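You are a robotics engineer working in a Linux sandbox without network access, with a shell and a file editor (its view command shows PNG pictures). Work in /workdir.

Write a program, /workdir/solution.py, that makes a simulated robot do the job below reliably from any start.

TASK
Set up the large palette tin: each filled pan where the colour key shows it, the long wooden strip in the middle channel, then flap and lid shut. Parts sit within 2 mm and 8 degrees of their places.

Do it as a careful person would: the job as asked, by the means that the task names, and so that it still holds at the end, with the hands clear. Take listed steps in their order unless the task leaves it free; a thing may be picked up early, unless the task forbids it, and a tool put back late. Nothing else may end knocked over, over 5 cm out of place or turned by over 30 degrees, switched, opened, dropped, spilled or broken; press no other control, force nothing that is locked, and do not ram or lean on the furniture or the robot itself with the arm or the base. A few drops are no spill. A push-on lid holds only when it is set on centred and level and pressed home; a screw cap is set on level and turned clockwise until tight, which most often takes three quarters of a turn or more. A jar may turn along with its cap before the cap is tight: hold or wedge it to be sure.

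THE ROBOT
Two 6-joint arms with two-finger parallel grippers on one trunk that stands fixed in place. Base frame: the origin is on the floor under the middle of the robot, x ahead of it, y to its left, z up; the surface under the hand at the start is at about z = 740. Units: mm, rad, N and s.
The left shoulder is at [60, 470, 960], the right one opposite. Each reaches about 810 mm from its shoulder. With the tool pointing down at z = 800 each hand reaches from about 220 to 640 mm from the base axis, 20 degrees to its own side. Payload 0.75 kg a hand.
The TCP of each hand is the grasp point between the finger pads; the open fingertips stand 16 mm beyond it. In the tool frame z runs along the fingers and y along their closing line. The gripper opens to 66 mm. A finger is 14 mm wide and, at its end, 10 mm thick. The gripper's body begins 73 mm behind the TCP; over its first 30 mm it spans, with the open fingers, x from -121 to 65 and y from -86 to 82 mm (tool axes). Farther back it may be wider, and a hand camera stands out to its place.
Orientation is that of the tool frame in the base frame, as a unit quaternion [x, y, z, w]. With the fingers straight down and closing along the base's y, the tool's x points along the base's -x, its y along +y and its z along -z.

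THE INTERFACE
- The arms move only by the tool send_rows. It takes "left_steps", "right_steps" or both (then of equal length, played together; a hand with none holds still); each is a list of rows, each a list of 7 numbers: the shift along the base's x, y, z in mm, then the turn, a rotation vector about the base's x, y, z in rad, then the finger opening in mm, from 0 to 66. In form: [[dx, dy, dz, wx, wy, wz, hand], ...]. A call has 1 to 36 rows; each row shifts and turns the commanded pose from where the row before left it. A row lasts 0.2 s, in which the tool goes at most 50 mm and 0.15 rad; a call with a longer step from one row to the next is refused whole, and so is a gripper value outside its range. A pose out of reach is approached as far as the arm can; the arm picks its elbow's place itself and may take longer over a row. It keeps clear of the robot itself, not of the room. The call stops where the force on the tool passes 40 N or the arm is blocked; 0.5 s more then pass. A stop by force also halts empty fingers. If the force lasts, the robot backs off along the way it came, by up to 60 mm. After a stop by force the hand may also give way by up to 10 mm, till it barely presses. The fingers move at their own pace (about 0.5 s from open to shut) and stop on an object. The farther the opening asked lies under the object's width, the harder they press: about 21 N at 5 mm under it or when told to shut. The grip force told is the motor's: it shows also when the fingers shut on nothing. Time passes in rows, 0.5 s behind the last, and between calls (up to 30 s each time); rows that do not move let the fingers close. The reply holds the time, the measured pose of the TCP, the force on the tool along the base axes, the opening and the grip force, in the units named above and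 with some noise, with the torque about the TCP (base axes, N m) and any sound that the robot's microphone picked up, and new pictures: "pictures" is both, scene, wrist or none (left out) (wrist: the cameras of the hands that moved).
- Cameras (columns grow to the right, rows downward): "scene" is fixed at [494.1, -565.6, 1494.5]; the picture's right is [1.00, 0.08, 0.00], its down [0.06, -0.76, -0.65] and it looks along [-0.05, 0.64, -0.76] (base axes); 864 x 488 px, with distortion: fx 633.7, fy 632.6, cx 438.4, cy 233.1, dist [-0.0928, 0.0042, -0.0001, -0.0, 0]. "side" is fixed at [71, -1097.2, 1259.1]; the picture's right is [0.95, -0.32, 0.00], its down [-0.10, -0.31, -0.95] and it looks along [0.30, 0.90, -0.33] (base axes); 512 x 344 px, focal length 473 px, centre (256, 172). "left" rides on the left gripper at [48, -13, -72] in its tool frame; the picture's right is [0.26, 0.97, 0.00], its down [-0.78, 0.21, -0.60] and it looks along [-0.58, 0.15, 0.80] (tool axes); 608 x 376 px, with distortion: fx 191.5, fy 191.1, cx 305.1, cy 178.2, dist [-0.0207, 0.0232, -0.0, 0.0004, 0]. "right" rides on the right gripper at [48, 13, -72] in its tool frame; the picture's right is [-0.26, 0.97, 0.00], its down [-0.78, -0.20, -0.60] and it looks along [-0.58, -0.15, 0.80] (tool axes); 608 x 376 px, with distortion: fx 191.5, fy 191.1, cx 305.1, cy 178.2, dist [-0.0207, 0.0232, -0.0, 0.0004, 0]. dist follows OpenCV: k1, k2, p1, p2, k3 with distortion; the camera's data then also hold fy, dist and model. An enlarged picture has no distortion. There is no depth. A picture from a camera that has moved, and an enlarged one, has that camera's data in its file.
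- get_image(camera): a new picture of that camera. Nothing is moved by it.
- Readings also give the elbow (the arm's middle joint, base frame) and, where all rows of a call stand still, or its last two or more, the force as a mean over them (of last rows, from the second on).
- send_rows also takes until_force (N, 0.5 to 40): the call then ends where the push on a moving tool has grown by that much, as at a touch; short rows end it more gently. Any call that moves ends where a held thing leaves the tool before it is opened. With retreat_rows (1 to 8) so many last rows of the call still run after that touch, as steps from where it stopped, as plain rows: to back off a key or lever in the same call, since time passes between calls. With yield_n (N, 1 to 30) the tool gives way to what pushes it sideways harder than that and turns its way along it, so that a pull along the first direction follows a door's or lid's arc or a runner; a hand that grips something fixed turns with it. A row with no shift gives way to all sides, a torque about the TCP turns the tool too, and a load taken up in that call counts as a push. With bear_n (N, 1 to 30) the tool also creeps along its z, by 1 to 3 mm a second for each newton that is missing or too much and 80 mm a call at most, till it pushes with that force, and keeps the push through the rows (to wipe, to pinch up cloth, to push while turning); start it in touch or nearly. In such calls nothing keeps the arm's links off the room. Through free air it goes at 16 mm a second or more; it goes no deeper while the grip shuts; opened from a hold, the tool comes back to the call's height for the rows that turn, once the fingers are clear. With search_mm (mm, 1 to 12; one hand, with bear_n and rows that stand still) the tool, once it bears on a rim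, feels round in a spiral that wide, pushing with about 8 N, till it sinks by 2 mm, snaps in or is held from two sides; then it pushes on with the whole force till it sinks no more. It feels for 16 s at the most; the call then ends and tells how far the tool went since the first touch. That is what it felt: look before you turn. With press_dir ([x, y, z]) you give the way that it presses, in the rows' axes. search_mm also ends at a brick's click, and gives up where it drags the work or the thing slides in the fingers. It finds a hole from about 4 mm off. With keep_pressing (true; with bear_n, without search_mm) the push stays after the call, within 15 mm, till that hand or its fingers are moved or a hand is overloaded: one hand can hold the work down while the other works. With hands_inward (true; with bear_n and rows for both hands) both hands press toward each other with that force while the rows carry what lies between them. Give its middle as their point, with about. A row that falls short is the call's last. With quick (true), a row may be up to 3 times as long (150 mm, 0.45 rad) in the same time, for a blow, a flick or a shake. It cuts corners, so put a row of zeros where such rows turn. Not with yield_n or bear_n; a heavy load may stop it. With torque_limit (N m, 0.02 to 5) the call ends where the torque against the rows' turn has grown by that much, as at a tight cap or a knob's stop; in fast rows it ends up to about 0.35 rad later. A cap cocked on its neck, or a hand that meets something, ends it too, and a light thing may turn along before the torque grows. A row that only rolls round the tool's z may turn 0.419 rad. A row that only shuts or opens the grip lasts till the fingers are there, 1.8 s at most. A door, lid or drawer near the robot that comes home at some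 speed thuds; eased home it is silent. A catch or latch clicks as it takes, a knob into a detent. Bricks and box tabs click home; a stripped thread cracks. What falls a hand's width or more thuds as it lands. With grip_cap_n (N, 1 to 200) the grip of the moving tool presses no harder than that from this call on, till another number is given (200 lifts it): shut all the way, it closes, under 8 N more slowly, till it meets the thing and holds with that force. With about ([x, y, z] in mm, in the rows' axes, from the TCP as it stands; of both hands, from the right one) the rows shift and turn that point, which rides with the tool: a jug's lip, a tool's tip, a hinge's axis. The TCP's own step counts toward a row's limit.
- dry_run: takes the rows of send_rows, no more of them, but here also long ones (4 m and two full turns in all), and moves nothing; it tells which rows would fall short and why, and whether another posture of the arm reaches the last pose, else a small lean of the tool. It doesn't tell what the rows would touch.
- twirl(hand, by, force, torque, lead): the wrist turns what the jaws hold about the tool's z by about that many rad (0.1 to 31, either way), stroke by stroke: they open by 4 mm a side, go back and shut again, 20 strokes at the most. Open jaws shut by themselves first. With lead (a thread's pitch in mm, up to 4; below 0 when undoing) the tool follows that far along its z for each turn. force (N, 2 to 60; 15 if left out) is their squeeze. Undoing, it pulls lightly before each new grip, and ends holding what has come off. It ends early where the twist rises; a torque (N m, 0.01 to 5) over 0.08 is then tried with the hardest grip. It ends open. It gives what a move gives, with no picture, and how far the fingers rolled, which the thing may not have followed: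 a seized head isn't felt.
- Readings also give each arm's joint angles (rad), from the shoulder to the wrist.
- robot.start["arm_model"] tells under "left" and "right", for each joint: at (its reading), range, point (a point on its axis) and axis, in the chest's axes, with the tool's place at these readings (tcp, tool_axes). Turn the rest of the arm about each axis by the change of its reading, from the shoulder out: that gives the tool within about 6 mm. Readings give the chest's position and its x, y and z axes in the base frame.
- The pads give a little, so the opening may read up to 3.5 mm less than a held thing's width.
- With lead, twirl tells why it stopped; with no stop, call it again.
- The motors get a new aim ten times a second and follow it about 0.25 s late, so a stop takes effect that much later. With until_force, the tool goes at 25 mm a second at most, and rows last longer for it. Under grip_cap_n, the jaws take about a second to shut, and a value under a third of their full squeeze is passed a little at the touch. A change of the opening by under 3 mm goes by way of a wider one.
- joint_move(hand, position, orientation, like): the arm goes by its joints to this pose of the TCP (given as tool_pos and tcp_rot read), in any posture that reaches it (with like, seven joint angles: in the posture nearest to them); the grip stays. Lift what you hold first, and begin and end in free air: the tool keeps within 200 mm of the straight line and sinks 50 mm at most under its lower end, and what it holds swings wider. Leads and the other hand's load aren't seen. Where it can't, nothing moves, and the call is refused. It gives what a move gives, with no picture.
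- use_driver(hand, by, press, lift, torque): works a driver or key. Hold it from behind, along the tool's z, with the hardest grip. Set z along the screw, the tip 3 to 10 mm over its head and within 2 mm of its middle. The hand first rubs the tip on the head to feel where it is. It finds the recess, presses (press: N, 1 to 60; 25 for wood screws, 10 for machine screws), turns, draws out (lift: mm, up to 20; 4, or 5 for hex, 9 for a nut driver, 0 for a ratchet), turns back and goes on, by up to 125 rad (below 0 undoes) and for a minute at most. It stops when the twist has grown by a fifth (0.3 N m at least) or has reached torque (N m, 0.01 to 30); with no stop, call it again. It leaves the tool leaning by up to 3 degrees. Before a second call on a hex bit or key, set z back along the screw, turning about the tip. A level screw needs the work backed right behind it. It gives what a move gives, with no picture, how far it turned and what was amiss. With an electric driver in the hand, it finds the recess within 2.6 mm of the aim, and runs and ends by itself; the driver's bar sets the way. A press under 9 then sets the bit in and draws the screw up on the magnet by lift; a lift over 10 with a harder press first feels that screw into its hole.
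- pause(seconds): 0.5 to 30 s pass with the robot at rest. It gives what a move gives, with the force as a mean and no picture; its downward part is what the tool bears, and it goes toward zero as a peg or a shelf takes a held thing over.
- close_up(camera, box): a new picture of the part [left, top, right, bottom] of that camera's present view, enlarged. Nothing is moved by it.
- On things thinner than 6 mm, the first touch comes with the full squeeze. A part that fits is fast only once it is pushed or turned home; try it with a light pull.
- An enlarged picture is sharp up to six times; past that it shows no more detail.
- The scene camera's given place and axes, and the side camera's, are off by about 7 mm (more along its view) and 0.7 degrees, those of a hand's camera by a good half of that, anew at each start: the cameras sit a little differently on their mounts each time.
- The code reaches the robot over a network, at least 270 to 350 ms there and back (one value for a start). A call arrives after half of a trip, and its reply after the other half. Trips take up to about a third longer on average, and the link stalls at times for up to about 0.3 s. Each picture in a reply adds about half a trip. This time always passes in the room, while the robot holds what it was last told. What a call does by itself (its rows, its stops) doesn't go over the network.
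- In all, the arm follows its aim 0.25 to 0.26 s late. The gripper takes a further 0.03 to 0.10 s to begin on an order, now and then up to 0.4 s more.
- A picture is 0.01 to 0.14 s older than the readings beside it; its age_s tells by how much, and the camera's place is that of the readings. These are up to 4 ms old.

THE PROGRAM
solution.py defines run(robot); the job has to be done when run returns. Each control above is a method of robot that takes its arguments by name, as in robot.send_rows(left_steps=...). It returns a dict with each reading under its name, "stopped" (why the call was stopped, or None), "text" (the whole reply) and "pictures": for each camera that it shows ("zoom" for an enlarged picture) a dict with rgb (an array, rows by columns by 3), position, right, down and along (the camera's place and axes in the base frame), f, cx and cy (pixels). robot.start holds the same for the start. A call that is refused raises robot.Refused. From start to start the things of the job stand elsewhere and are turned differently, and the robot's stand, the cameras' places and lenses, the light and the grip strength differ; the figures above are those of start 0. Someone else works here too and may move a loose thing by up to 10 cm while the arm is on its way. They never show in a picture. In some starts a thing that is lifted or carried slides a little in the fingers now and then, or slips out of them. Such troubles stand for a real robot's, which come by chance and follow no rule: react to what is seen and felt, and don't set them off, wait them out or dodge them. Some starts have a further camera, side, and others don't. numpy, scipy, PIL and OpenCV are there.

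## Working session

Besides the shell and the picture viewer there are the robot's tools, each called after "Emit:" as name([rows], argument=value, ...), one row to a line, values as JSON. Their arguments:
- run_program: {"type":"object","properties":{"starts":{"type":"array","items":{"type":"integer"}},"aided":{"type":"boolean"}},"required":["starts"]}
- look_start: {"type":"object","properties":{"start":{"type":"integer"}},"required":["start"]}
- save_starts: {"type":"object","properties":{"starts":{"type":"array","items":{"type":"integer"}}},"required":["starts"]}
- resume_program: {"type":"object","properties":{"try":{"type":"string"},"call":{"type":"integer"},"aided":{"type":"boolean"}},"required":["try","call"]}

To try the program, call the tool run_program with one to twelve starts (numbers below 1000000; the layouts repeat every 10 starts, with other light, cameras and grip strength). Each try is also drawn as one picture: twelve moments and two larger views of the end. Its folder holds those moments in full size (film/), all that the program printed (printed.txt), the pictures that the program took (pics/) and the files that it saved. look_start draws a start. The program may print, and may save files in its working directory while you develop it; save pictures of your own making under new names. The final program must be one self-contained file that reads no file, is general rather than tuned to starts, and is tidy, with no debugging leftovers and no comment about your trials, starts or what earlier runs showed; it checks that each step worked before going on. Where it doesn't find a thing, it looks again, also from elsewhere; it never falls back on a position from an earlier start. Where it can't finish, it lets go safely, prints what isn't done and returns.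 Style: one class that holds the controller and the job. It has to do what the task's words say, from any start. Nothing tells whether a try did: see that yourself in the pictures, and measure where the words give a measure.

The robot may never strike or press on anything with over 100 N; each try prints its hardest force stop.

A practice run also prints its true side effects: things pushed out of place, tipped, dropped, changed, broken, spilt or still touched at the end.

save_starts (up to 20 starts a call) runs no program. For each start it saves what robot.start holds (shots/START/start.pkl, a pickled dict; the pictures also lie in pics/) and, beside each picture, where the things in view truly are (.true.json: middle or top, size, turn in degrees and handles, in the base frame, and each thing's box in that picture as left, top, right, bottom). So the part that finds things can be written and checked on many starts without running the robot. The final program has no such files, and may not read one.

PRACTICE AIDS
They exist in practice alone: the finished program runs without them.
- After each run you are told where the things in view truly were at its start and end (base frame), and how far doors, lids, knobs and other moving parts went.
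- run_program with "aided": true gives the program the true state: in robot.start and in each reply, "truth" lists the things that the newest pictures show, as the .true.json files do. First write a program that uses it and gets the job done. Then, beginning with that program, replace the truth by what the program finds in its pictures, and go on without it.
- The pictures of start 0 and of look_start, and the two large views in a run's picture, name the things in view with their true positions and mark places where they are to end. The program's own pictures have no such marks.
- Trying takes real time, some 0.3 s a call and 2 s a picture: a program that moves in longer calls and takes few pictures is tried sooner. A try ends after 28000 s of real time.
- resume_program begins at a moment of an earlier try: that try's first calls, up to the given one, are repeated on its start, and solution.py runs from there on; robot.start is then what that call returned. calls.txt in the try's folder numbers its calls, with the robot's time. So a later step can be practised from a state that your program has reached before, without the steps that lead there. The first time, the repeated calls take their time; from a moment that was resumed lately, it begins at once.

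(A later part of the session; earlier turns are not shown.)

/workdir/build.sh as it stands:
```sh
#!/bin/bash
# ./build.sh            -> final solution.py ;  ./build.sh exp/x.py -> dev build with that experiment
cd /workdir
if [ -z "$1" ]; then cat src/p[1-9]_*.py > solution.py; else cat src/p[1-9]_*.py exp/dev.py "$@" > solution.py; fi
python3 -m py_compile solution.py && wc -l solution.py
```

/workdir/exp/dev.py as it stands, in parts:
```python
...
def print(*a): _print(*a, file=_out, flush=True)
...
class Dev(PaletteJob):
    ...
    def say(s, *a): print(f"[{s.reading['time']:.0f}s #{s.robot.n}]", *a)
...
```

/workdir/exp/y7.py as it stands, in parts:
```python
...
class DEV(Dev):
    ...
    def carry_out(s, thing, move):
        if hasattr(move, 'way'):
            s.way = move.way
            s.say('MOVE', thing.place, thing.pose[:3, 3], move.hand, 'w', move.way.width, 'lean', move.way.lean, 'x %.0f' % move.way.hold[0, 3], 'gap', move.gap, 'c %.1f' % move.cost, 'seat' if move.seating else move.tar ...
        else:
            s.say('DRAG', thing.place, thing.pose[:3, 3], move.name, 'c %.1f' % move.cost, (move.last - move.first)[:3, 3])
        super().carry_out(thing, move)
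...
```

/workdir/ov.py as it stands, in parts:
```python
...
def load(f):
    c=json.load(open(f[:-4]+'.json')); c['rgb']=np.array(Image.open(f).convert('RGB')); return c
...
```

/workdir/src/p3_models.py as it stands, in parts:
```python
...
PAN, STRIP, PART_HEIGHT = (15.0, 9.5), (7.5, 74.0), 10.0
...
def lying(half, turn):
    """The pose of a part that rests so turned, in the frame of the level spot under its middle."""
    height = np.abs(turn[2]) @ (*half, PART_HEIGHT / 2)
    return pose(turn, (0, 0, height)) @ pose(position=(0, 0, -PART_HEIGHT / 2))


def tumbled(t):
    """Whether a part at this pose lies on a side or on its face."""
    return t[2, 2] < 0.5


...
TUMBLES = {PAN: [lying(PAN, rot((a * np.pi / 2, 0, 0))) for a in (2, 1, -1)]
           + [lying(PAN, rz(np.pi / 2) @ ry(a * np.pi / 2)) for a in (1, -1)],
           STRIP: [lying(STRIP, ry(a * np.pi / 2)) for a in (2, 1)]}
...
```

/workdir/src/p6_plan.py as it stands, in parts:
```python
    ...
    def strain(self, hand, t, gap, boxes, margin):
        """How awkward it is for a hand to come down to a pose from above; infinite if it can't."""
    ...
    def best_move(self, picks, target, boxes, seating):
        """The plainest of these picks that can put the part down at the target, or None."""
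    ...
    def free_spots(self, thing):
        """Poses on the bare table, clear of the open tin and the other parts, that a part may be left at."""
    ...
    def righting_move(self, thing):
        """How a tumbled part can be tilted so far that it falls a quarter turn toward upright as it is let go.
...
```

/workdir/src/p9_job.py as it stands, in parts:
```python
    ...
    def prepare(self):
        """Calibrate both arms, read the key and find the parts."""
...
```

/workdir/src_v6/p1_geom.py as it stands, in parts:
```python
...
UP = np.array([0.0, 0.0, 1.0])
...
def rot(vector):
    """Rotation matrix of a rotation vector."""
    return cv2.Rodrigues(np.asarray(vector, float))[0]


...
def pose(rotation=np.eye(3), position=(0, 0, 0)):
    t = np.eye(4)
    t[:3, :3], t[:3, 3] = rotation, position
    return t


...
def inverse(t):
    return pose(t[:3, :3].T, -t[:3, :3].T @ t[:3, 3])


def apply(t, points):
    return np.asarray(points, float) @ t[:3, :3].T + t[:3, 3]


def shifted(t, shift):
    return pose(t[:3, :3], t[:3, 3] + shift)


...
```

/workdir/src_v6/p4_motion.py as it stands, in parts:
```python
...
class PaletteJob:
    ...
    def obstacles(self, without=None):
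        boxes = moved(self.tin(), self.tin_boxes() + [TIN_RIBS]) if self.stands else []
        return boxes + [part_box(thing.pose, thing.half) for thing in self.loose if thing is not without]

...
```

```bash
cd /workdir && cat src/p4_motion* src/p1_geom*; cat exp/y7.py exp/dev.py
```

```text
def camera_pose(picture):
    """The camera's pose as the readings give it."""
    u, _, v = np.linalg.svd(np.array([picture["right"], picture["down"], picture["along"]], float).T)
    return pose(u @ v, picture["position"])


class PaletteJob:
    """Fills the palette tin and shuts it. Poses are true ones: readings corrected by the calibration."""

    def __init__(self, robot):
        self.robot = robot
        self.reading = robot.start
        chest = np.array(robot.start["chest position"], float)
        self.shoulder = {hand: chest + robot.start["arm_model"][hand]["point"][1] for hand in HANDS}
        self.aim = {hand: self.read_pose(hand) for hand in HANDS}
        self.gap = {hand: OPEN for hand in HANDS}
        # How far each joint's command leads it while it moves backward and forward.
        self.lag = {hand: np.array([JOINT_SAG - JOINT_BAND, JOINT_SAG + JOINT_BAND]) for hand in HANDS}
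        self.lens = {hand: robot.start["pictures"][hand] for hand in HANDS}
        self.nominal_mount = {hand: inverse(self.aim[hand]) @ camera_pose(self.lens[hand]) for hand in HANDS}
        # Calibration: joint offsets and camera mount of each arm, then x, y and yaw of each stand of the tin.
        self.state = np.zeros(24)
        self.doubt = np.diag(np.r_[ARM_DOUBT, ARM_DOUBT] ** 2)
        self.sightings = []
        self.card_foot = NEAREST_CARD
        self.angle = {name: 0.0 for name in LEAVES}
        self.key = {}
        self.ground = np.full(GROUND.shape, np.nan)
        self.bare = np.zeros(GROUND.shape[:2], bool)
        self.loose = []
        self.seated = {}
        self.held = {hand: None for hand in HANDS}
        self.attempts = Counter()
        self.clicked = False

    # ---- Where things are -------------------------------------------------------------------------

    def read_pose(self, hand):
        return pose(Rotation.from_quat(self.reading[hand + "_tcp_rot"]).as_matrix(), self.reading[hand + "_tool_pos"])

    def motors(self, hand):
        return joints_for(self.shoulder[hand], self.read_pose(hand))

    @staticmethod
    def part(hand):
        """Where an arm's numbers lie in the calibration."""
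        return np.arange(12) + 12 * HANDS.index(hand)

    def tool(self, hand, motors=None, state=None):
        state = self.state if state is None else state
        motors = self.motors(hand) if motors is None else motors
        return forward(self.shoulder[hand], motors + state[self.part(hand)[:6]])

    def motors_for(self, hand, t):
        return joints_for(self.shoulder[hand], t) - self.state[self.part(hand)[:6]]

    def mount(self, hand, state=None):
        numbers = (self.state if state is None else state)[self.part(hand)[6:]]
        return self.nominal_mount[hand] @ pose(rot(numbers[3:]), numbers[:3])

    def camera(self, hand, motors=None, state=None):
        return self.tool(hand, motors, state) @ self.mount(hand, state)

    @property
    def stands(self):
        """In how many places the tin has been seen to stand."""
        return (len(self.state) - 24) // 3

    def tin(self, state=None, stand=-1):
        x, y, yaw = (self.state if state is None else state)[24:].reshape(-1, 3)[stand]
        return flat_pose(x, y, TABLE, yaw)

    def leaf_box(self, name, angle=None):
        """A leaf's box in the tin's frame."""
        leaf = LEAVES[name]
        return swing(name, self.angle[name] if angle is None else angle), np.array(leaf.low), np.array(leaf.high)

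    def tin_boxes(self):
        """The tin's walls, its leaves and the parts seated in it, in its frame."""
        lid = [(swing("lid", self.angle["lid"]), low, high) for _, low, high in LID_TRAY]
        seated = [part_box(SEATS[place], thing.half) for place, thing in self.seated.items()]
        return TIN_WALLS + [self.leaf_box("flap")] + lid + seated

    def obstacles(self, without=None):
        boxes = moved(self.tin(), self.tin_boxes() + [TIN_RIBS]) if self.stands else []
        return boxes + [part_box(thing.pose, thing.half) for thing in self.loose if thing is not without]

    def in_tin(self, t, margin=0):
        """Whether a pose lies over the tin's tray or its open lid."""
        x, y, _ = apply(inverse(self.tin()), t[:3, 3])
        return abs(y) < 83 + margin and -52 - margin < x < 158 + margin

    def nearest(self, point):
        """The hand that is best placed to reach a point."""
        return min(HANDS, key=lambda hand: np.linalg.norm(point - self.shoulder[hand]) + 40 * self.parked(hand))

    def parked(self, hand):
        return np.linalg.norm(self.tool(hand)[:3, 3] - PARKED[hand][:3, 3]) < 40

    def bearing(self, hand, point):
        """The heading from a hand's shoulder to a point."""
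        return np.arctan2(*(point - self.shoulder[hand])[1::-1])

    # ---- What the arms can do ---------------------------------------------------------------------

    def reachable(self, hand, t):
        return in_range(self.motors_for(hand, t))

    def room_clear(self, t, gap, lowest=BODY_HEIGHT):
        """Whether a hand at this pose keeps off the table, the robot's deck and the standing colour key."""
        body = apply(t, BODY)
        x, _, z = np.vstack([body, apply(t, finger_points(gap, (0, 60)).reshape(-1, 3))]).T
        return (body[:, 2].min() > TABLE + lowest
                and not np.any((x < DECK[0]) & (z < DECK[1]))
                and np.all(x < self.card_foot + CARD_LEAN * (z - TABLE) - 8))

    @staticmethod
    def things_clear(t, gap, boxes, margin, load=None):
        """Whether the hand, and the part that it holds, keep a margin from these boxes."""
        moving = finger_boxes(t, gap) + ([part_box(t @ load.hold, load.half)] if load else [])
        return not boxes or (separation(moving, boxes) >= margin and body_clear(t, boxes, margin))

    def line(self, hand, start, end, step=28.0):
        """Poses from start to end: the wrist goes straight, and the TCP's height changes evenly."""
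        shoulder = self.shoulder[hand]
        a, b = joints_for(shoulder, start), joints_for(shoulder, end)
        wrists = [t[:3, 3] - HAND * t[:3, 2] for t in (start, end)]

        def at(u):
            t = forward(shoulder, a + u * (b - a))
            t[:3, 3] = (1 - u) * wrists[0] + u * wrists[1] + HAND * t[:3, 2]
            t[2, 3] = (1 - u) * start[2, 3] + u * end[2, 3]
            return t

        probes = [at(u) for u in np.linspace(0, 1, 7)]
        steps = np.array([difference(q, p) for p, q in zip(probes, probes[1:])])
        count = 6 * max(np.linalg.norm(steps[:, :3], axis=1).max() / step,
                        np.linalg.norm(steps[:, 3:], axis=1).max() / 0.135)
        count = max(1, int(np.ceil(count)))
        return [at(u) for u in np.arange(1, count + 1) / count]

    def route(self, hand, end):
        """Poses that take the hand up, across and down to a pose; None if no way is found."""
        start, load, boxes = self.tool(hand), self.held[hand], self.obstacles()
        gap = max(self.gap[hand], self.reading[hand + "_finger_gap"])
        if np.abs(difference(end, start) * (1, 1, 0, 80, 80, 80)).max() < 8:
            return self.line(hand, start, end, 12) if self.reachable(hand, end) else None

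        def raised(t, z):
            return shifted(t, (0, 0, max(0.0, z - t[2, 3])))

        def drawn_in(t, amount):
            toward = unit((np.array([330.0, self.shoulder[hand][1] * 0.4, t[2, 3]]) - t[:3, 3]) + 1e-6)
            return shifted(t, amount * toward)

        for height, inward in ((0, 0), (12, 0), (6, 40), (12, 90), (45, 0), (45, 90), (90, 0), (90, 90), (140, 150)):
            a, b = raised(start, CROSSING + height), raised(end, CROSSING + height)
            stops = [a, drawn_in(a, inward), drawn_in(b, inward), b] if inward else [a, b]
            across = [t for p, q in zip(stops, stops[1:]) for t in self.line(hand, p, q, 20)]
            if all(self.reachable(hand, t) for t in across + [end]) and all(
                    self.room_clear(t, gap) and self.things_clear(t, gap, boxes, 18, load) for t in across[:-1]):
                stops = [start] + stops + [end]
                return [t for p, q in zip(stops, stops[1:]) if np.abs(difference(q, p)).max() > 1e-3
                        for t in self.line(hand, p, q, 28 if np.hypot(*(q - p)[:2, 3]) > 1 else 14)]
        return None

    # ---- Moving -----------------------------------------------------------------------------------

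    def anchor(self, hand, t):
        """Set the commanded pose outright, so that later rows start from a known pose."""
        self.reading = self.robot.joint_move(hand=hand, position=t[:3, 3].tolist(),
                                             orientation=Rotation.from_matrix(t[:3, :3]).as_quat().tolist())
        self.aim[hand] = t

    def command(self, hand, aims, gaps=(), **options):
        """Play these commanded joint angles (and gaps), a row each. Returns whether the call ran to its end."""
        rows = []
        for index, aim in enumerate(aims):
            self.gap[hand] = gaps[index] if index < len(gaps) else self.gap[hand]
            t = forward(self.shoulder[hand], aim)
            step = difference(t, self.aim[hand])
            count = int(max(np.linalg.norm(step[:3]) / 49, np.linalg.norm(step[3:]) / 0.148)) + 1
            rows += [[*(step / count), float(self.gap[hand])]] * count
            self.aim[hand] = t
        for first in range(0, len(rows), 36):
            self.reading = self.robot.send_rows(**{hand + "_steps": rows[first:first + 36]}, **options)
            self.clicked = self.clicked or "click" in self.reading["text"]
            if self.reading["stopped"] or "out of reach" in self.reading["text"]:
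                self.aim[hand] = self.read_pose(hand)
                self.reading = self.robot.send_rows(**{hand + "_steps": [[0, 0, 12, 0, 0, 0, self.gap[hand]]] * 3})
                self.anchor(hand, self.read_pose(hand))
                return False
        return True

    def commanded(self, hand):
        return joints_for(self.shoulder[hand], self.aim[hand])

    def follow(self, hand, path, rest=1, gaps=()):
        """Take the joints along a path, each commanded ahead by its friction and sag."""
        previous = self.motors(hand)
        lead = self.commanded(hand) - previous
        backward, ahead = self.lag[hand]
        aims, way = [], np.zeros(6)
        for q in path:
            moving = np.abs(q - previous) > 5e-4
            way = np.where(moving, q - previous, way)
            wanted = np.where(moving, np.where(q > previous, ahead, backward), lead)
            if not aims and np.abs(wanted - lead).max() > 0.012:
                aims.append(previous + lead + 0.75 * (wanted - lead))
            lead, previous = wanted, q
            aims.append(q + lead)
        done = self.command(hand, aims + aims[-1:] * rest, [self.gap[hand]] * (len(aims) - len(path)) + list(gaps))
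        if done and len(path) > 2:
            lead, last = self.commanded(hand) - self.motors(hand), path[-1] - path[-3]
            for side, sign in enumerate((-1, 1)):
                clear = (sign * last > 0.008) & (np.abs(lead - self.lag[hand][side]) < 0.02)
                self.lag[hand][side] += 0.2 * clear * (lead - self.lag[hand][side])
        return done

    def go(self, hand, end, step=28.0, rest=1):
        """Move straight to a pose."""
        return self.follow(hand, [self.motors_for(hand, t) for t in self.line(hand, self.tool(hand), end, step)], rest)

    def travel(self, hand, end):
        """Move to a pose round what is in the way."""
        other = HANDS[1 - HANDS.index(hand)]
        if not self.parked(other):
            self.park(other)
        path = self.route(hand, end)
        return path is not None and self.follow(hand, [self.motors_for(hand, t) for t in path], rest=2)

    def park(self, hand):
        path = self.route(hand, PARKED[hand])
        if path is None or not self.follow(hand, [self.motors_for(hand, t) for t in path]):
            raise RuntimeError(f"the {hand} hand found no clear way back")

    def set_gap(self, hand, gap, **options):
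        self.gap[hand] = gap
        self.command(hand, [self.commanded(hand)] * 2, **options)
        return self.reading[hand + "_finger_gap"]

    def settle(self, hand, target, points, tolerance, tries=14):
        """Bring points of the tool to where the target pose has them, within (level, height) tolerances.

        The joints stick and slip, so the same short approach from above is repeated until one ends well.
        """
        goal = self.motors_for(hand, target)
        downward = goal - self.motors_for(hand, shifted(target, (0, 0, 5)))
        run = RUN_UP * np.r_[1, 1, 1, np.where(downward[3:] < 0, -1, 1)]
        backward, ahead = self.lag[hand]
        coming, going = np.where(run > 0, ahead, backward), np.where(run > 0, backward, ahead)
        for attempt in range(tries):
            start = goal - run + going
            if not self.command(hand, [start, start] + [goal - u * run + coming for u in (0.7, 0.42, 0.18, 0, 0, 0)]):
                return False
            miss = np.atleast_2d(apply(self.tool(hand), points) - apply(target, points))
            ease = 1 + max(0, attempt - 5) / 6
            if np.all(np.c_[np.hypot(*miss.T[:2]), np.abs(miss[:, 2])] < ease * np.array(tolerance)):
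                return True
            coming = coming + (goal - self.motors(hand)) / (attempt + 1.6)
        return False

    def sink(self, hand, point, depth):
        """After settle, lower a point of the tool a short way, moving as few joints as can be."""
        t, origins, axes = arm_frames(self.shoulder[hand], self.motors(hand) + self.state[self.part(hand)[:6]])
        used = [1, 3, 4, 5]
        jacobian = np.c_[np.cross(axes, apply(t, point) - origins), 25 * axes][used].T
        change = np.zeros(6)
        change[used] = np.linalg.lstsq(jacobian, (0, 0, -depth, 0, 0, 0), rcond=None)[0]
        start, count = self.commanded(hand), max(2, round(depth / 2.5))
        return self.command(hand, [start + change * min(1, k / count) for k in range(1, count + 3)])
from collections import Counter
from functools import cache
from itertools import chain, islice, product
from types import SimpleNamespace

import cv2
import numpy as np
from scipy.optimize import linear_sum_assignment
from scipy.spatial.transform import Rotation

HANDS = ("left", "right")
UP = np.array([0.0, 0.0, 1.0])

# Arm: elbow seen from the shoulder at zero angles, forearm, wrist to TCP (mm).
UPPER_ARM, FOREARM, HAND = (59.55, 300.0), 300.0, 199.8
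JOINT_MIN = np.array([-3.0, -1.75, 0.55, -2.9, 0.25, -2.95])
JOINT_MAX = np.array([3.0, 1.15, 2.9, 2.9, 2.1, 2.95])
# The joints' sag under gravity, half their dead bands, and the run-up that frees them from sticking (rad).
JOINT_SAG = np.array([0, -24, -9, 0, -1, 0]) * 1e-3
JOINT_BAND = np.array([5.5, 15.5, 5, 2.5, 2, 4]) * 1e-3
RUN_UP = np.array([12, 22, 18, 20, 24, 20]) * 1e-3
# Doubt in an arm's joint zeros (rad) and in its camera's place (mm) and turn (rad) before calibration.
ARM_DOUBT = np.array([0.04, 0.008, 0.012, 0.05, 0.05, 0.05, 5, 5, 8, 0.008, 0.008, 0.008])
OPEN = 66.0

# The room: table height, the corner (x, z) of the robot's deck, and the standing colour key, which leans back.
TABLE, DECK = 740.0, (186.0, 850.0)
NEAREST_CARD, CARD_LEAN = 600.0, 0.55
# The TCP's heights for hovering over a part and for crossing the table.
HOVER, CROSSING = TABLE + 46, TABLE + 72
# The usual and the least height of the gripper's body over the table.
BODY_HEIGHT, LOW_BODY = 42.0, 20.0
# How far down a part's sides the pads reach when it is to go into the tin, and when it is just moved.
SHALLOW, DEEP = 5.3, 7.5
# How far past a part's top the fingertips are sent, so that the arm's give presses on it with a few newtons.
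PRESS = 4.0
# The height that the fingers keep in reserve as they let a part go in the tin, lest they drag it along.
SPARE = 2.4


def rot(vector):
    """Rotation matrix of a rotation vector."""
    return cv2.Rodrigues(np.asarray(vector, float))[0]


def rotvec(matrix):
    """Rotation vector of a rotation matrix."""
    m = matrix[:3, :3]
    v = 0.5 * np.array([m[2, 1] - m[1, 2], m[0, 2] - m[2, 0], m[1, 0] - m[0, 1]])
    sine, cosine = np.linalg.norm(v), 0.5 * (np.trace(m) - 1)
    if cosine < -0.99:
        return cv2.Rodrigues(np.ascontiguousarray(m))[0].ravel()
    return v if sine < 1e-9 else v * np.arctan2(sine, cosine) / sine


def ry(a):
    c, s = np.cos(a), np.sin(a)
    return np.array([[c, 0, s], [0, 1, 0], [-s, 0, c]])


def rz(a):
    c, s = np.cos(a), np.sin(a)
    return np.array([[c, -s, 0], [s, c, 0], [0, 0, 1]])


def pose(rotation=np.eye(3), position=(0, 0, 0)):
    t = np.eye(4)
    t[:3, :3], t[:3, 3] = rotation, position
    return t


def flat_pose(x, y, z, yaw):
    return pose(rz(yaw), (x, y, z))


def yaw_of(t):
    return np.arctan2(t[1, 0] - t[0, 1], t[0, 0] + t[1, 1])


def inverse(t):
    return pose(t[:3, :3].T, -t[:3, :3].T @ t[:3, 3])


def apply(t, points):
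    return np.asarray(points, float) @ t[:3, :3].T + t[:3, 3]


def shifted(t, shift):
    return pose(t[:3, :3], t[:3, 3] + shift)


def nudged(t, step):
    """The pose shifted by step[:3] and turned about its own origin by step[3:]."""
    return pose(rot(step[3:]) @ t[:3, :3], t[:3, 3] + step[:3])


def difference(a, b):
    """The step that nudges pose b to pose a."""
    return np.r_[a[:3, 3] - b[:3, 3], rotvec(a[:3, :3] @ b[:3, :3].T)]


def unit(v):
    return np.asarray(v, float) / np.linalg.norm(v)


def wrap(angle, period=2 * np.pi):
    return (angle + period / 2) % period - period / 2


def arm_frames(shoulder, q):
    """The TCP's pose, and a point on each joint's axis and its direction."""
    waist = rz(q[0])
    upper = waist @ ry(q[1])
    elbow = shoulder + upper @ (UPPER_ARM[0], 0, UPPER_ARM[1])
    fore = upper @ ry(q[2])
    wrist = elbow + fore[:, 2] * FOREARM
    rolled = fore @ rz(q[3])
    tool = rolled @ ry(q[4]) @ rz(q[5])
    points = np.array([shoulder, shoulder, elbow, wrist, wrist, wrist])
    axes = np.array([UP, waist[:, 1], waist[:, 1], fore[:, 2], rolled[:, 1], tool[:, 2]])
    return pose(tool, wrist + tool[:, 2] * HAND), points, axes


def forward(shoulder, q):
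    return arm_frames(shoulder, q)[0]


def joints_for(shoulder, t):
    """Joint angles (elbow up, wrist unflipped) for a TCP pose; the arm is stretched if it is too far."""
    w = t[:3, 3] - t[:3, 2] * HAND - shoulder
    upper, bend = np.hypot(*UPPER_ARM), np.arctan2(*UPPER_ARM)
    span = np.linalg.norm(w)
    elbow = np.arccos(np.clip((span ** 2 - upper ** 2 - FOREARM ** 2) / (2 * upper * FOREARM), -1, 1))
    q0 = np.arctan2(w[1], w[0])
    q1 = (np.arctan2(np.hypot(w[0], w[1]), w[2]) - bend
          - np.arctan2(FOREARM * np.sin(elbow), upper + FOREARM * np.cos(elbow)))
    m = (rz(q0) @ ry(q1 + elbow + bend)).T @ t[:3, :3]
    return np.array([q0, q1, elbow + bend, np.arctan2(m[1, 2], m[0, 2]),
                     np.arccos(np.clip(m[2, 2], -1, 1)), np.arctan2(m[2, 1], -m[2, 0])])


def in_range(q):
    return bool(np.all(q >= JOINT_MIN) and np.all(q <= JOINT_MAX))


def awkwardness(q):
    """How near an arm is to being stretched, or its wrist to its limits."""
    return 3 * max(0, 1.0 - q[2]) + max(0, abs(q[5]) - 2.5) + max(0, 0.6 - q[4])


def tool_axes(heading, lean):
    """Tool pointing down with its camera facing the heading, the fingertips leaning that way too."""
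    return rz(heading) @ ry(np.pi - lean)


PARKED = {"left": pose(tool_axes(0, 0), (310, 350, 990)), "right": pose(tool_axes(0, 0), (310, -350, 990))}


SH = []
_resembles = resembles
def resembles(view, fit, thing):
    SH.append((round(float(fit.share), 2), int(fit.count))); return _resembles(view, fit, thing)
def d6(d): return f"{d[:3, 3]} {rotvec(d) * 57.3}"


class DEV(Dev):
    SHOTS = True
    def carry_out(s, thing, move):
        if hasattr(move, 'way'):
            s.way = move.way
            s.say('MOVE', thing.place, thing.pose[:3, 3], move.hand, 'w', move.way.width, 'lean', move.way.lean, 'x %.0f' % move.way.hold[0, 3], 'gap', move.gap, 'c %.1f' % move.cost, 'seat' if move.seating else move.target[:2, 3])
        else:
            s.say('DRAG', thing.place, thing.pose[:3, 3], move.name, 'c %.1f' % move.cost, (move.last - move.first)[:3, 3])
        super().carry_out(thing, move)
    def pick(s, thing, move):
        ok = super().pick(thing, move)
        if not ok: s.say('  pick failed', s.reading[move.hand + '_finger_gap'])
        return ok
    def refit(s, hand, thing, at):
        r = super().refit(hand, thing, at)
        if r is None: s.say('  refit None', SH[-1:])
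        elif np.abs(difference(r, at)[:3]).max() > 3 or SH[-1][0] < 0.8: s.say('  refit', difference(r, at)[:3], SH[-1:])
        return r
    def reach_down(s, hand, end, *a):
        ok = super().reach_down(hand, end, *a)
        if not ok: s.say('  reach_down failed %.1f' % s.too_high(hand, end))
        return ok
    def settle(s, *a, **k):
        ok = super().settle(*a, **k)
        if not ok: s.say('  settle failed')
        return ok
    def travel(s, hand, end):
        ok = super().travel(hand, end)
        if not ok: s.say('  travel failed', end[:3, 3])
        return ok
    def check_hold(s, hand):
        old = s.held[hand].hold; super().check_hold(hand); d = inverse(old) @ s.held[hand].hold
        if old is s.held[hand].hold: s.say('  hold unseen')
        elif np.abs(d[:3, 3]).max() > 0.7 or np.abs(rotvec(d)).max() > 0.04: s.say('  hold', d6(d))
    def tin_near(s, hand, place):
        r = super().tin_near(hand, place); s.near = r
        if r is None: s.say('  tin not seen', s.tf)
        return r
    def see_tin(s, view, search=False):
        n, old = s.stands, s.stands and s.tin(); r = super().see_tin(view, search)
        if s.stands != n: s.say('  NEW STAND', s.state[-3:] * (1, 1, 57.3), n and difference(s.tin(), old)[:2])
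        return r
    def fit_tin(s, *a):
        f = super().fit_tin(*a); s.tf = (round(float(f.share), 2), int(f.count)); return f
    def two_views(s, *a):
        n = s.robot.n; r = super().two_views(*a)
        if len(r) < 2 or s.robot.n - n > 5: s.say('  two_views', len(r), s.robot.n - n, s.tf)
        return r
    def press(s, touch, depth=PRESS):
        s.say('  press', touch.name, depth); super().press(touch, depth)
    def rise(s, hand, gap=None):
        if s.gap[hand] == 0: s.say('  tip', apply(inverse(s.tin()) @ s.tool(hand), FINGERTIP), s.reading[hand + '_ft_force'])
        return super().rise(hand, gap)
    def find_tin(s, hand):
        s.say('  find_tin', hand); super().find_tin(hand)
    def let_go(s, hand, opening):
        th = s.held[hand]
        if opening < 10:
            d = inverse((s.tin() if s.near is None else s.near) @ SEATS[th.place]) @ s.tool(hand) @ th.hold; d = min(both_ways(d), key=lambda t: -t[0, 0])
            s.say('  release', d6(d))
        super().let_go(hand, opening)
    def put_aside(s, hand):
        s.say('  PUT ASIDE', s.holding(hand)); super().put_aside(hand)
    def locate(s, hand, thing, point):
        r = super().locate(hand, thing, point)
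        s.say('  locate', thing.place, r, 'SEATED' if thing.place in s.seated else r and (d6(s.off_seat(thing)) if s.in_tin(thing.pose) else thing.pose[:3, 3]), SH[-1:])
        return r
    def survey(s, *a, **k):
        super().survey(*a, **k); s.say('SURVEY', len(s.loose), [t.place for t in s.loose], 'foot', s.card_foot, 'dt', [t.place is not None and t.half == PAN and round(float(np.linalg.norm(t.tint - s.key[t.place]))) for t in s.loose])
    def play(s, plan, gaps):
        s.say('LEAF', plan.hand, 'c %.1f' % plan.cost, {k: v if k == 'name' else np.round(v, 2).tolist() for k, v in vars(plan.way).items()}, difference(s.tool(plan.hand), s.tin() @ plan.steps[0][1])[:3], s.reading[plan.hand + '_finger_gap'], 'F', s.reading[plan.hand + '_finger_force'])
        r = super().play(plan, gaps); s.say('   after', s.reading[plan.hand + '_finger_gap'], s.reading[plan.hand + '_finger_force']); s.shot(); return r
    def see_leaf(s, hand, name):
        super().see_leaf(hand, name); s.say('  see_leaf', name, '%.0f' % np.degrees(s.angle[name]), s.tf); s.shot()
    def all_sit(s):
        n = len(s.seated); r = super().all_sit()
        if n == 15: s.say('ALL_SIT', r); s.shot()
        return r
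    def shot(s):
        if s.SHOTS:
            r = s.robot.close_up(camera='scene', box=[250, 90, 630, 370]); s.say('   shot', [(t.get('now'), t['centre'], t.get('yaw')) for t in r.get('truth') or [] if 'tin' in t['name']])
    def experiment(s):
        s.work(); s.shot(); s.say('DONE')


import pickle, time as _time, traceback
np.set_printoptions(precision=1, suppress=True, linewidth=170)
LOG = []
_out = open('dev.txt', 'w')
_print = print
def print(*a): _print(*a, file=_out, flush=True)
_fit_pose = fit_pose


class Spy:
    def __init__(s, robot): s.now = None; s.r = robot; s.start = robot.start; s.Refused = robot.Refused; s.n = 0; s.truth = {}; s.last = None; s.take(robot.start)
    def take(s, r):
        if r.get('truth'): s.now = r['truth']
    def __getattr__(s, k):
        f = getattr(s.r, k)
        def g(**a):
            s.n += 1; r = f(**a); s.take(r); s.last = r
            if r.get('stopped') or 'out of reach' in r['text']: print('  !! call', s.n, k, r.get('stopped'), r['text'][:300].replace('\n', ' | '))
            snd = [l for l in r['text'].split('\n') if 'sound' in l.lower() or 'heard' in l.lower()]
            if snd: print('  ~ call', s.n, snd)
            return r
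        return g


class Dev(PaletteJob):
    def __init__(s, robot):
        super().__init__(Spy(robot))
    def say(s, *a): print(f"[{s.reading['time']:.0f}s #{s.robot.n}]", *a)
    def view_of(s, hand, points, margin=1.5):
        v = super().view_of(hand, points, margin); v.n = s.robot.n
        LOG.append(dict(n=v.n, hand=hand, motors=v.motors, state=s.state.copy(), gap=s.reading[hand + '_finger_gap'], angle=dict(s.angle),
                        seated=list(s.seated), held=s.held[hand] and dict(vars(s.held[hand])), truth=getattr(s.robot, 'now', None), points=np.array(points)))
        return v
    def dump(s):
        pickle.dump(dict(log=LOG, state=s.state, doubt=s.doubt, mount=s.nominal_mount, shoulder=s.shoulder, key=s.key, ground=s.ground.astype(np.float16), bare=s.bare,
                         loose=[vars(t) for t in s.loose], foot=s.card_foot), open('log.pkl', 'wb'))


def run(robot):
    job = DEV(robot)
    try: job.experiment()
    except Exception: print(traceback.format_exc()[-1500:]); _print('EXC')
    finally: job.dump()
```

```bash
cd /workdir && grep -n "TUMBLES\|def lying\|def tumbled\|def grips\|def both_ways\|def on_table\|def room_over" -A7 src/p3_models.py | sed -n 1,120p; cat t54.py; cat lg.sh
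```

```text
35:def room_over(t, half, z):
36-    """The box over a part from this height up."""
37-    return t, np.array([-half[0], -half[1], z]), np.array([*half, 45])
38-
39-
40-def moved(t, boxes):
41-    return [(t @ box, low, high) for box, low, high in boxes]
42-
--
149:def lying(half, turn):
150-    """The pose of a part that rests so turned, in the frame of the level spot under its middle."""
151-    height = np.abs(turn[2]) @ (*half, PART_HEIGHT / 2)
152-    return pose(turn, (0, 0, height)) @ pose(position=(0, 0, -PART_HEIGHT / 2))
153-
154-
155:def tumbled(t):
156-    """Whether a part at this pose lies on a side or on its face."""
157-    return t[2, 2] < 0.5
158-
159-
160-def finger_model(gap):
161-    """The open fingers' silhouettes as the hand's own camera sees them, in the tool frame."""
162-    rows = []
--
197:TUMBLES = {PAN: [lying(PAN, rot((a * np.pi / 2, 0, 0))) for a in (2, 1, -1)]
198-           + [lying(PAN, rz(np.pi / 2) @ ry(a * np.pi / 2)) for a in (1, -1)],
199-           STRIP: [lying(STRIP, ry(a * np.pi / 2)) for a in (2, 1)]}
200-RIMS = {half: np.concatenate([outline(*half, 0.5, z, 6)[:, 0] for z in (0, PART_HEIGHT)]) for half in (PAN, STRIP)}
201-TIN_BODY = (np.eye(4), np.array([-52, -83, 0]), np.array([52, 83, RIM]))
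202-*TIN_WALLS, TIN_RIBS = tray(*TIN_BODY[1:], 2, 6.5)
203-LID_TRAY = tray(LEAVES["lid"].low, LEAVES["lid"].high, 1.5, 8.0)
204-# Points on the gripper's body: the finger rail, its housing, the camera, the box opposite to it, the wrist.
--
422:    for (_, t), tumble in product(paint_places(top, WHITE) if half == PAN else strip_places(top), TUMBLES[half]):
423-        height = 1.5 * apply(tumble, (0, 0, PART_HEIGHT / 2))[2]
424-        x, y, _ = eye + (t[:3, 3] - eye) * (TABLE + height - eye[2]) / (top.z - eye[2])
425-        for turn in (0, 0.3, -0.3) if half == PAN else (0,):
426-            fit = fit_part(views, half, flat_pose(x, y, TABLE, yaw_of(t) + turn) @ tumble,
427-                           (5, 5, 2, 0.01, 0.01, 0.3), (5, 3, 2, 1, 0.7), boxes)
428-            level = fit.pose @ inverse(tumble)
429-            fit.pose = flat_pose(*level[:2, 3], TABLE, yaw_of(level)) @ tumble
--
434:    if fits and t[2, 2] < -0.5 and (half == STRIP or paint_shown(views, t @ TUMBLES[PAN][0]) > 0):
435-        return None
436-    return t
437-
438-
439-def share_met(view, t, edges):
440-    """The share of these edges that a view shows, with their object at a pose."""
441-    return fit_pose([view], lambda eye: showing(edges, eye), t, (0.5, 0.5, 0.5, 0.002, 0.002, 0.002), (1, 0.6)).share
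--
484:def both_ways(t):
485-    return t, t @ flat_pose(0, 0, 0, np.pi)
486-
487-
488-def straddle(name, way, angle, depth, least_gap, resting):
489-    """The tool's pose in the tin's frame, and its gap, with a leaf's side edge between the open fingers.
490-
491-    As resting goes from 0 to 1, the edge goes from midway between them to lying on the lower one.
--
518:def grips(half, final):
519-    """Ways to hold a part, the plainest first: to seat it in the tin, or else just to move it.
520-
521-    The strip is held so far forward that the hand's camera sees its end.
522-    """
523-    leans = (0, -7, 7, -14, 14, -20, 20, 26) + (() if final else (32, 38, 43))
524-    shares, best = (0, 0.25, -0.25, 0.5, -0.5), 0.0
525-    if half == STRIP:
--
539:def on_table(t):
540-    """Whether a part at this pose lies flat on the table."""
541-    return t[2, 3] < TABLE + 2 and t[2, 2] > 0.995
exec(open('t30.py').read().split("if __name__")[0])
rng=np.random.default_rng(0)
for k in map(int,sys.argv[1:]):
    job=fake(k); things=job.loose
    for t in things[::3]+things[-1:]:
        p=t.pose; out=[]
        for tb in TUMBLES[t.half][t.half==STRIP:]:
            t.pose=p@tb; t0=time.time(); m=job.righting_move(t)
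            out.append('None' if m is None else f"{m.hand[0]}{m.cost:.0f}/{m.way.lean}/{m.way.width:.0f} z{m.target[2,2]:.1f} h{m.target[2,3]-740:.0f} {time.time()-t0:.0f}s")
        t.pose=p; print(k,p[:2,3],' | '.join(out),flush=True)
#!/bin/bash
# condensed dev log
for f in runs/$1*/dev.txt; do echo "== $f"; cut -c1-${2:-170} $f | grep -v "release\|  tip\|shot\|MOVE [0-9].*seat\|SEATED \[(0.[89]\|SEATED \[(1.0\|LEAF\|after\|find_tin\|press (\|MOVE.*\]$\|locate [0-9]* True \[.*740. \]" | grep -v "hold \[.\{0,2\}[01]\.. .\{0,2\}[01]\.. .\{0,2\}[01]\.[0-9 ]\] \[.\{0,2\}[0-3]\.. .\{0,2\}[0-3]\.. "; done
```

```bash
cd /workdir && cat > exp/z3.py <<'EOF'


class DEV(DEV):
    def true(s, thing):
        T = [t for t in s.robot.now or [] if ('pan' if thing.half == PAN else 'strip') in t['name']]
        t = min(T, key=lambda t: np.hypot(*(t['centre'][:2] - thing.pose[:2, 3])), default=None)
        s.say('    NOW', thing.place, apply(thing.pose, (0, 0, 5)), 'up', thing.pose[:3, 2], 'yaw %.0f' % np.degrees(np.arctan2(thing.pose[1, 0], thing.pose[0, 0])), t and (t['centre'], t.get('yaw'), t.get('size')))
    def tumble(s, thing, width, turn):
        boxes = s.obstacles(without=thing)
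        picks = [p for p in s.picks(thing, thing.pose, False, boxes) if p.way.width == width]
        moves = (s.best_move(picks, spot @ lying(PAN, rot(turn)), boxes, False) for spot in islice(s.free_spots(thing), 200))
        move = next(filter(None, moves), None)
        if move: s.carry_out(thing, move); s.true(thing)
        return move
    def wrong_move(self, thing):
        tumble = max(TUMBLES[thing.half], key=lambda t: t[2, :3] @ thing.pose[2, :3])
        *half, middle = np.abs(tumble[:3, :3]).round() @ (*thing.half, PART_HEIGHT / 2)
        top = shifted(thing.pose @ inverse(tumble), (0, 0, 2 * middle - PART_HEIGHT))
        boxes, spots = self.obstacles(without=thing), list(islice(self.free_spots(thing), 0, 160, 3))
        picks = list(self.picks(SimpleNamespace(half=tuple(half), place=thing.place), top, False, boxes))
        turn = -0.85 * np.cross(tumble[:3, 2], UP)
        tilted, moves = lying(thing.half, rot(turn) @ tumble[:3, :3]), []
        for pick, spot in product(picks, chain(*map(both_ways, spots))):
            way = SimpleNamespace(**{**vars(pick.way), "hold": pick.way.hold @ inverse(pick.source) @ thing.pose})
            cost = pick.cost + self.strain(pick.hand, spot @ tilted @ inverse(way.hold), way.width + 12, boxes, 4)
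            if cost < np.inf:
                moves.append(SimpleNamespace(**{**vars(pick), "way": way, "source": thing.pose, "cost": cost},
                                             target=spot @ tilted, seating=False, action=self.transfer))
        return min(moves, key=lambda move: move.cost, default=None)
    def right(s, thing):
        for k in range(5):
            if not tumbled(thing.pose) or not any(t is thing for t in s.loose): return
            move = s.righting_move(thing)
            if move is None: s.say('NO MOVE'); return
            s.say('RIGHTING to z %.2f' % move.target[2, 2])
            s.attempts[thing.place] = 0; s.carry_out(thing, move); s.true(thing)
    def experiment(s):
        s.prepare(); stage = 0
        for thing in sorted([t for t in s.loose if t.half == PAN], key=lambda t: abs(t.pose[0, 3] - 400)):
            if stage < 3 and s.tumble(thing, 30, (1.38, 0, 0)):
                if stage > 0 and tumbled(thing.pose):
                    move = s.wrong_move(thing)
                    if move: s.attempts[thing.place] = 0; s.carry_out(thing, move); s.true(thing)
                s.right(thing); stage += 1
            elif stage == 3 and s.tumble(thing, 19, (0, 1.38, 0)):
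                s.right(thing); stage += 1
EOF
./build.sh exp/y7.py exp/z3.py
```

```text
2386 solution.py
```

Emit:
run_program(starts=[50,53], aided=true)

```text
start 50: the program ran to its end; ended at 314 s after 124 calls; force stops 0; side effects: none; picture: runs/031_start50/film.png
truly, at the start (base frame, mm): large palette tin middle [434.0, -51.0, 748.0], turned -89.0 degrees; filled pan middle [250.0, 48.0, 745.0], turned 48.0 degrees; filled pan middle [331.0, -127.0, 745.0], turned 157.0 degrees; filled pan middle [441.0, 114.0, 745.0], turned -149.0 degrees; filled pan middle [284.0, -80.0, 745.0], turned 42.0 degrees; filled pan middle [522.0, -162.0, 745.0], turned -85.0 degrees; filled pan middle [285.0, -205.0, 745.0], turned 85.0 degrees; filled pan middle [305.0, -4.0, 745.0], turned -85.0 degrees; filled pan middle [269.0, 125.0, 745.0], turned -70.0 degrees; filled pan middle [323.0, 78.0, 745.0], turned -160.0 degrees; filled pan middle [460.0, -169.0, 745.0], turned -65.0 degrees; filled pan middle [433.0, -227.0, 745.0], turned 94.0 degrees; filled pan middle [580.0, -189.0, 745.0], turned 66.0 degrees; filled pan middle [380.0, -179.0, 745.0], turned -61.0 degrees; filled pan middle [563.0, 106.0, 745.0], turned 106.0 degrees; long wooden strip middle [444.0, 67.0, 745.0], turned 3.0 degrees
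truly, at the end (base frame, mm): large palette tin middle [434.0, -51.0, 748.0], turned -89.0 degrees; filled pan middle [250.0, 48.0, 745.0], turned 48.0 degrees; filled pan middle [331.0, -127.0, 745.0], turned 157.0 degrees; filled pan middle [441.0, 114.0, 745.0], turned -149.0 degrees; filled pan middle [284.0, -80.0, 745.0], turned 42.0 degrees; filled pan middle [522.0, -162.0, 745.0], turned -85.0 degrees; filled pan middle [285.0, -205.0, 745.0], turned 85.0 degrees; filled pan middle [305.0, -4.0, 745.0], turned -85.0 degrees; filled pan middle [269.0, 125.0, 745.0], turned -70.0 degrees; filled pan middle [323.0, 78.0, 745.0], turned -160.0 degrees; filled pan middle [460.0, -169.0, 745.0], turned -65.0 degrees; filled pan middle [433.0, -227.0, 745.0], turned 94.0 degrees; filled pan middle [580.0, -189.0, 745.0], turned 66.0 degrees; filled pan middle [289.0, 75.0, 745.0], turned 22.0 degrees; filled pan middle [563.0, 106.0, 745.0], turned 106.0 degrees; long wooden strip middle [444.0, 67.0, 745.0], turned 3.0 degrees

start 53: the program ran to its end; ended at 629 s after 226 calls; force stops 0; side effects: none; picture: runs/031_start53/film.png
truly, at the start (base frame, mm): large palette tin middle [450.0, -108.0, 748.0], turned -89.0 degrees; filled pan middle [351.0, 53.0, 745.0], turned 96.0 degrees; filled pan middle [476.0, 58.0, 745.0], turned 82.0 degrees; filled pan middle [331.0, -7.0, 745.0], turned -47.0 degrees; filled pan middle [460.0, -285.0, 745.0], turned -161.0 degrees; filled pan middle [561.0, -204.0, 745.0], turned -75.0 degrees; filled pan middle [423.0, -232.0, 745.0], turned 166.0 degrees; filled pan middle [605.0, 63.0, 745.0], turned -35.0 degrees; filled pan middle [304.0, 97.0, 745.0], turned -169.0 degrees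; filled pan middle [418.0, 68.0, 745.0], turned 142.0 degrees; filled pan middle [512.0, -284.0, 745.0], turned 140.0 degrees; filled pan middle [351.0, -193.0, 745.0], turned -81.0 degrees; filled pan middle [626.0, -284.0, 745.0], turned 171.0 degrees; filled pan middle [565.0, -261.0, 745.0], turned 163.0 degrees; filled pan middle [542.0, 73.0, 745.0], turned -148.0 degrees; long wooden strip middle [555.0, 6.0, 745.0], turned -1.0 degrees
truly, at the end (base frame, mm): large palette tin middle [450.0, -108.0, 748.0], turned -89.0 degrees; filled pan middle [318.0, 18.0, 745.0], turned 133.0 degrees; filled pan middle [384.0, -239.0, 745.0], turned 124.0 degrees; filled pan middle [331.0, -7.0, 745.0], turned -47.0 degrees; filled pan middle [460.0, -285.0, 745.0], turned -161.0 degrees; filled pan middle [561.0, -204.0, 745.0], turned -75.0 degrees; filled pan middle [410.0, -2.0, 745.0], turned 91.0 degrees; filled pan middle [605.0, 63.0, 745.0], turned -35.0 degrees; filled pan middle [362.0, 25.0, 745.0], turned -66.0 degrees; filled pan middle [418.0, 68.0, 745.0], turned 142.0 degrees; filled pan middle [512.0, -284.0, 745.0], turned 140.0 degrees; filled pan middle [351.0, -193.0, 745.0], turned -81.0 degrees; filled pan middle [626.0, -284.0, 745.0], turned 171.0 degrees; filled pan middle [565.0, -261.0, 745.0], turned 163.0 degrees; filled pan middle [542.0, 73.0, 745.0], turned -148.0 degrees; long wooden strip middle [555.0, 6.0, 745.0], turned -1.0 degrees
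```

```bash
cd /workdir && cut -c1-190 runs/031_start50/dev.txt; cut -c1-190 runs/031_start53/dev.txt
```

```text
[4s #2]   find_tin left
[8s #4]   NEW STAND [416.7 -57.8   0.7] 0
[32s #15]   find_tin right
[71s #31]   find_tin right
[114s #50] SURVEY 13 [4, 2, 1, 0, 5, 12, 9, 11, 3, 'strip', 6, 7, 10] foot 622.0 dt [4, 5, 7, 2, 3, 7, 8, 8, 4, False, 5, 10, 14]
[114s #50] MOVE 5 [ 374.8 -178.   740. ] right w 30.0 lean 43 x 7 gap 42.0 c 9.1 [241.1  -8.1]
[142s #59]   hold [ 0.1  1.5 -0.3] [0.3 0.5 1. ]
[161s #68]   locate 5 False False [(0.0, 0)]
[161s #68]   find_tin right
[212s #87] SURVEY 12 [4, 2, 12, 11, 1, 3, 0, 9, 'strip', 6, 7, 10] foot 622.0 dt [3, 5, 8, 7, 8, 4, 4, 8, False, 5, 12, 14]
[222s #91]   locate 5 True [254.  -10.  749.5] [(0.0, 0)]
[222s #91]     NOW 5 [249.  -10.3 749.5] up [-1.  -0.1  0. ] yaw 93 ([255.0, -10.0, 749.0], -176.0, [19.0, 30.0, 10.0])
[222s #91] RIGHTING to z 0.00
[222s #91] MOVE 5 [254.  -10.  749.5] left w 30.0 lean -7 x -5 gap 42.0 c 0.1 [360.   99.4]
[235s #93]   refit [-0.6  0.5 -0.3] [(0.76, 76)]
[251s #100]   hold [-0.3  1.3 -0.7] [ 0.9 -0.3 -0.3]
[266s #108]   locate 5 True [356.9 107.6 749.5] [(0.0, 0)]
[266s #108]     NOW 5 [358.9 103.  749.5] up [ 0.4 -0.9  0. ] yaw 23 ([366.0, 102.0, 749.0], 113.0, [19.0, 30.0, 10.0])
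[266s #108] RIGHTING to z 0.75
[266s #108] MOVE 5 [356.9 107.6 749.5] left w 30.0 lean -14 x 3 gap 42.0 c 0.3 [281.   73.3]
[295s #116]   hold [ 0.4  1.7 -2.2] [17.7  3.2  3.6]
[314s #124]   locate 5 True [281.8  74.7 740. ] [(0.93, 305)]
[314s #124]     NOW 5 [281.8  74.7 745. ] up [0. 0. 1.] yaw 112 ([289.0, 75.0, 745.0], 22.0, [19.0, 30.0, 10.0])
[4s #2]   find_tin left
[8s #4]   NEW STAND [ 432.  -107.    -0.1] 0
[31s #15]   find_tin right
[70s #31]   find_tin right
[114s #50] SURVEY 14 [8, 12, 1, 2, 5, 10, 'strip', 4, 7, 13, 6, 9, 0, 11] foot 682.0 dt [3, 7, 2, 3, 4, 2, False, 2, 6, 11, 6, 8, 2, 6]
[114s #50] MOVE 12 [ 420.2 -230.7  740. ] right w 30.0 lean 43 x 7 gap 42.0 c 9.1 [389.8  12.9]
[151s #61]   hold [0.2 1.7 0.5] [ 0.1 -0.2 -0.2]
[170s #69]   locate 12 True [391.2   8.6 749.5] [(0.0, 0)]
[170s #69]     NOW 12 [391.5   3.6 749.5] up [ 0. -1.  0.] yaw 3 ([394.0, 3.0, 749.0], -88.0, [19.0, 30.0, 10.0])
[170s #69] RIGHTING to z 0.75
[170s #69] MOVE 12 [391.2   8.6 749.5] right w 30.0 lean -14 x 3 gap 42.0 c 0.3 [406.1   4.7]
[190s #71]   refit None [(0.61, 61)]
[190s #71]   pick failed 41.5
[201s #75]   locate 12 True [390.8   8.3 749.5] [(0.0, 0)]
[201s #75]     NOW 12 [391.    3.3 749.5] up [ 0. -1.  0.] yaw 2 ([394.0, 3.0, 749.0], -88.0, [19.0, 30.0, 10.0])
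[201s #75] RIGHTING to z 0.75
[201s #75] MOVE 12 [390.8   8.3 749.5] right w 30.0 lean -20 x 2 gap 42.0 c 0.6 [406.1   4.7]
[215s #77]   refit [-0.8  0.4 -0. ] [(0.74, 74)]
[234s #84]   hold [ 0.3 -2.1  1.8] [-12.5  -0.5   1.4]
[250s #92]   locate 12 True [406.6  -1.5 740. ] [(1.0, 328)]
[250s #92]     NOW 12 [406.6  -1.5 745. ] up [0. 0. 1.] yaw 1 ([410.0, -2.0, 745.0], 91.0, [19.0, 30.0, 10.0])
[250s #92] MOVE 7 [345.3  52.9 740. ] right w 30.0 lean 43 x 7 gap 42.0 c 9.0 [306.4  27.4]
[275s #100]   hold [ 0.4  1.8 -0.3] [ 0.6 -0.   0.2]
[295s #109]   locate 7 True [318.4  20.4 749.5] [(0.0, 0)]
[295s #109]     NOW 7 [314.5  23.6 749.5] up [-0.8  0.6  0. ] yaw 50 ([318.0, 24.0, 749.0], -39.0, [19.0, 30.0, 10.0])
[295s #109] MOVE 7 [318.4  20.4 749.5] right w 30.0 lean -14 x -6 gap 42.0 c 0.3 [307.6  26.3]
[312s #111]   refit [-0.8 -0.6 -0. ] [(0.74, 74)]
[333s #119]   hold [ 0.4  2.2 -2.8] [-12.4  -0.6  -3.9]
[351s #127]   locate 7 True [314.6  17.3 740. ] [(0.87, 285)]
[351s #127]     NOW 7 [314.6  17.3 745. ] up [0. 0. 1.] yaw 44 ([318.0, 18.0, 745.0], 133.0, [19.0, 30.0, 10.0])
[351s #127] MOVE 8 [470.5  58.2 740. ] right w 30.0 lean 43 x 7 gap 42.0 c 9.5 [370.4  27.4]
[378s #136]   hold [ 0.2  1.4 -0.5] [0.1 0.3 0.5]
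[399s #145]   locate 8 True [380.1  18.5 749.5] [(0.0, 0)]
[399s #145]     NOW 8 [376.4  21.8 749.5] up [-0.8  0.7  0. ] yaw 49 ([380.0, 22.0, 749.0], -42.0, [19.0, 30.0, 10.0])
[399s #145] MOVE 8 [380.1  18.5 749.5] right w 30.0 lean -14 x -6 gap 42.0 c 1.0 [ 371.6 -229.7]
[415s #147]   refit [-0.6 -0.1 -0. ] [(0.75, 75)]
[443s #158]   hold [-0.2  4.9 -1.3] [ 2.1 -0.3 -1. ]
[463s #167]   locate 8 True [ 382.2 -238.5  740. ] [(1.0, 328)]
[463s #167]     NOW 8 [ 382.2 -238.5  745. ] up [0. 0. 1.] yaw 34 ([384.0, -239.0, 745.0], 124.0, [19.0, 30.0, 10.0])
[463s #167] MOVE 0 [298.7  96.1 740. ] left w 19.0 lean 43 x 7 gap 31.0 c 9.7 [294.2  51.1]
[495s #177]   hold [ 2.6  0.8 -0.7] [ 0.8 -0.5  1.1]
[515s #185]   locate 0 False False [(0.0, 0)]
[515s #185]   find_tin left
[561s #204] SURVEY 13 [12, 1, 5, 10, 2, 4, 'strip', 8, 13, 6, 7, 9, 11] foot 682.0 dt [11, 2, 4, 6, 3, 2, False, 3, 10, 5, 7, 9, 6]
[576s #209]   locate 0 True [291.8  51.4 755. ] [(0.0, 0)]
[576s #209]     NOW 0 [291.4  56.4 755. ] up [-0.1  1.   0. ] yaw 95 ([296.0, 55.0, 755.0], 4.0, [19.0, 30.0, 10.0])
[576s #209] RIGHTING to z 0.75
[576s #209] MOVE 0 [291.8  51.4 755. ] left w 19.0 lean -7 x 4 gap 31.0 c 0.2 [355.   22.7]
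[594s #211]   refit [ 2.1 -0.2 -0.1] [(0.64, 64)]
[611s #218]   hold unseen
[628s #226]   locate 0 True [357.7  25.8 740. ] [(1.0, 328)]
[628s #226]     NOW 0 [357.7  25.8 745. ] up [0. 0. 1.] yaw 24 ([362.0, 25.0, 745.0], -66.0, [19.0, 30.0, 10.0])
```

```bash
cd /workdir && cat t46.py; python3 - <<'EOF'
import pickle
L=pickle.load(open('/workdir/runs/031_start53/log.pkl','rb'))['log']
print([e['n'] for e in L])
EOF
```

```text
from off import *
run=sys.argv[1]; ns=list(map(int,sys.argv[2:]))
job,L=openrun(run); ims=[]
for l in L:
    if l['n'] in ns:
        v=getview(job,l,0,True); im=bgr(v); cv2.putText(im,str(l['n']),(5,20),0,.7,(0,255,255),2); ims.append(im)
        print(l['n'],[ (t['centre'],t.get('yaw')) for t in l['truth'] if 'strip' in t['name'] or 'wood' in t['name']])
tile(ims,2)
[4, 5, 7, 9, 11, 13, 15, 18, 19, 21, 23, 25, 27, 29, 31, 33, 35, 37, 39, 41, 44, 46, 48, 50, 53, 61, 67, 69, 71, 73, 75, 77, 84, 90, 92, 94, 100, 107, 109, 111, 119, 125, 127, 129, 136, 143, 145, 147, 158, 165, 167, 170, 177, 183, 185, 187, 189, 191, 193, 195, 198, 200, 202, 204, 207, 209, 211, 218, 224, 226]
```

```bash
cd /workdir && python3 t46.py 031_start53 107 109 111 119 125 127 >/dev/null
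```

```text
(no output)
```

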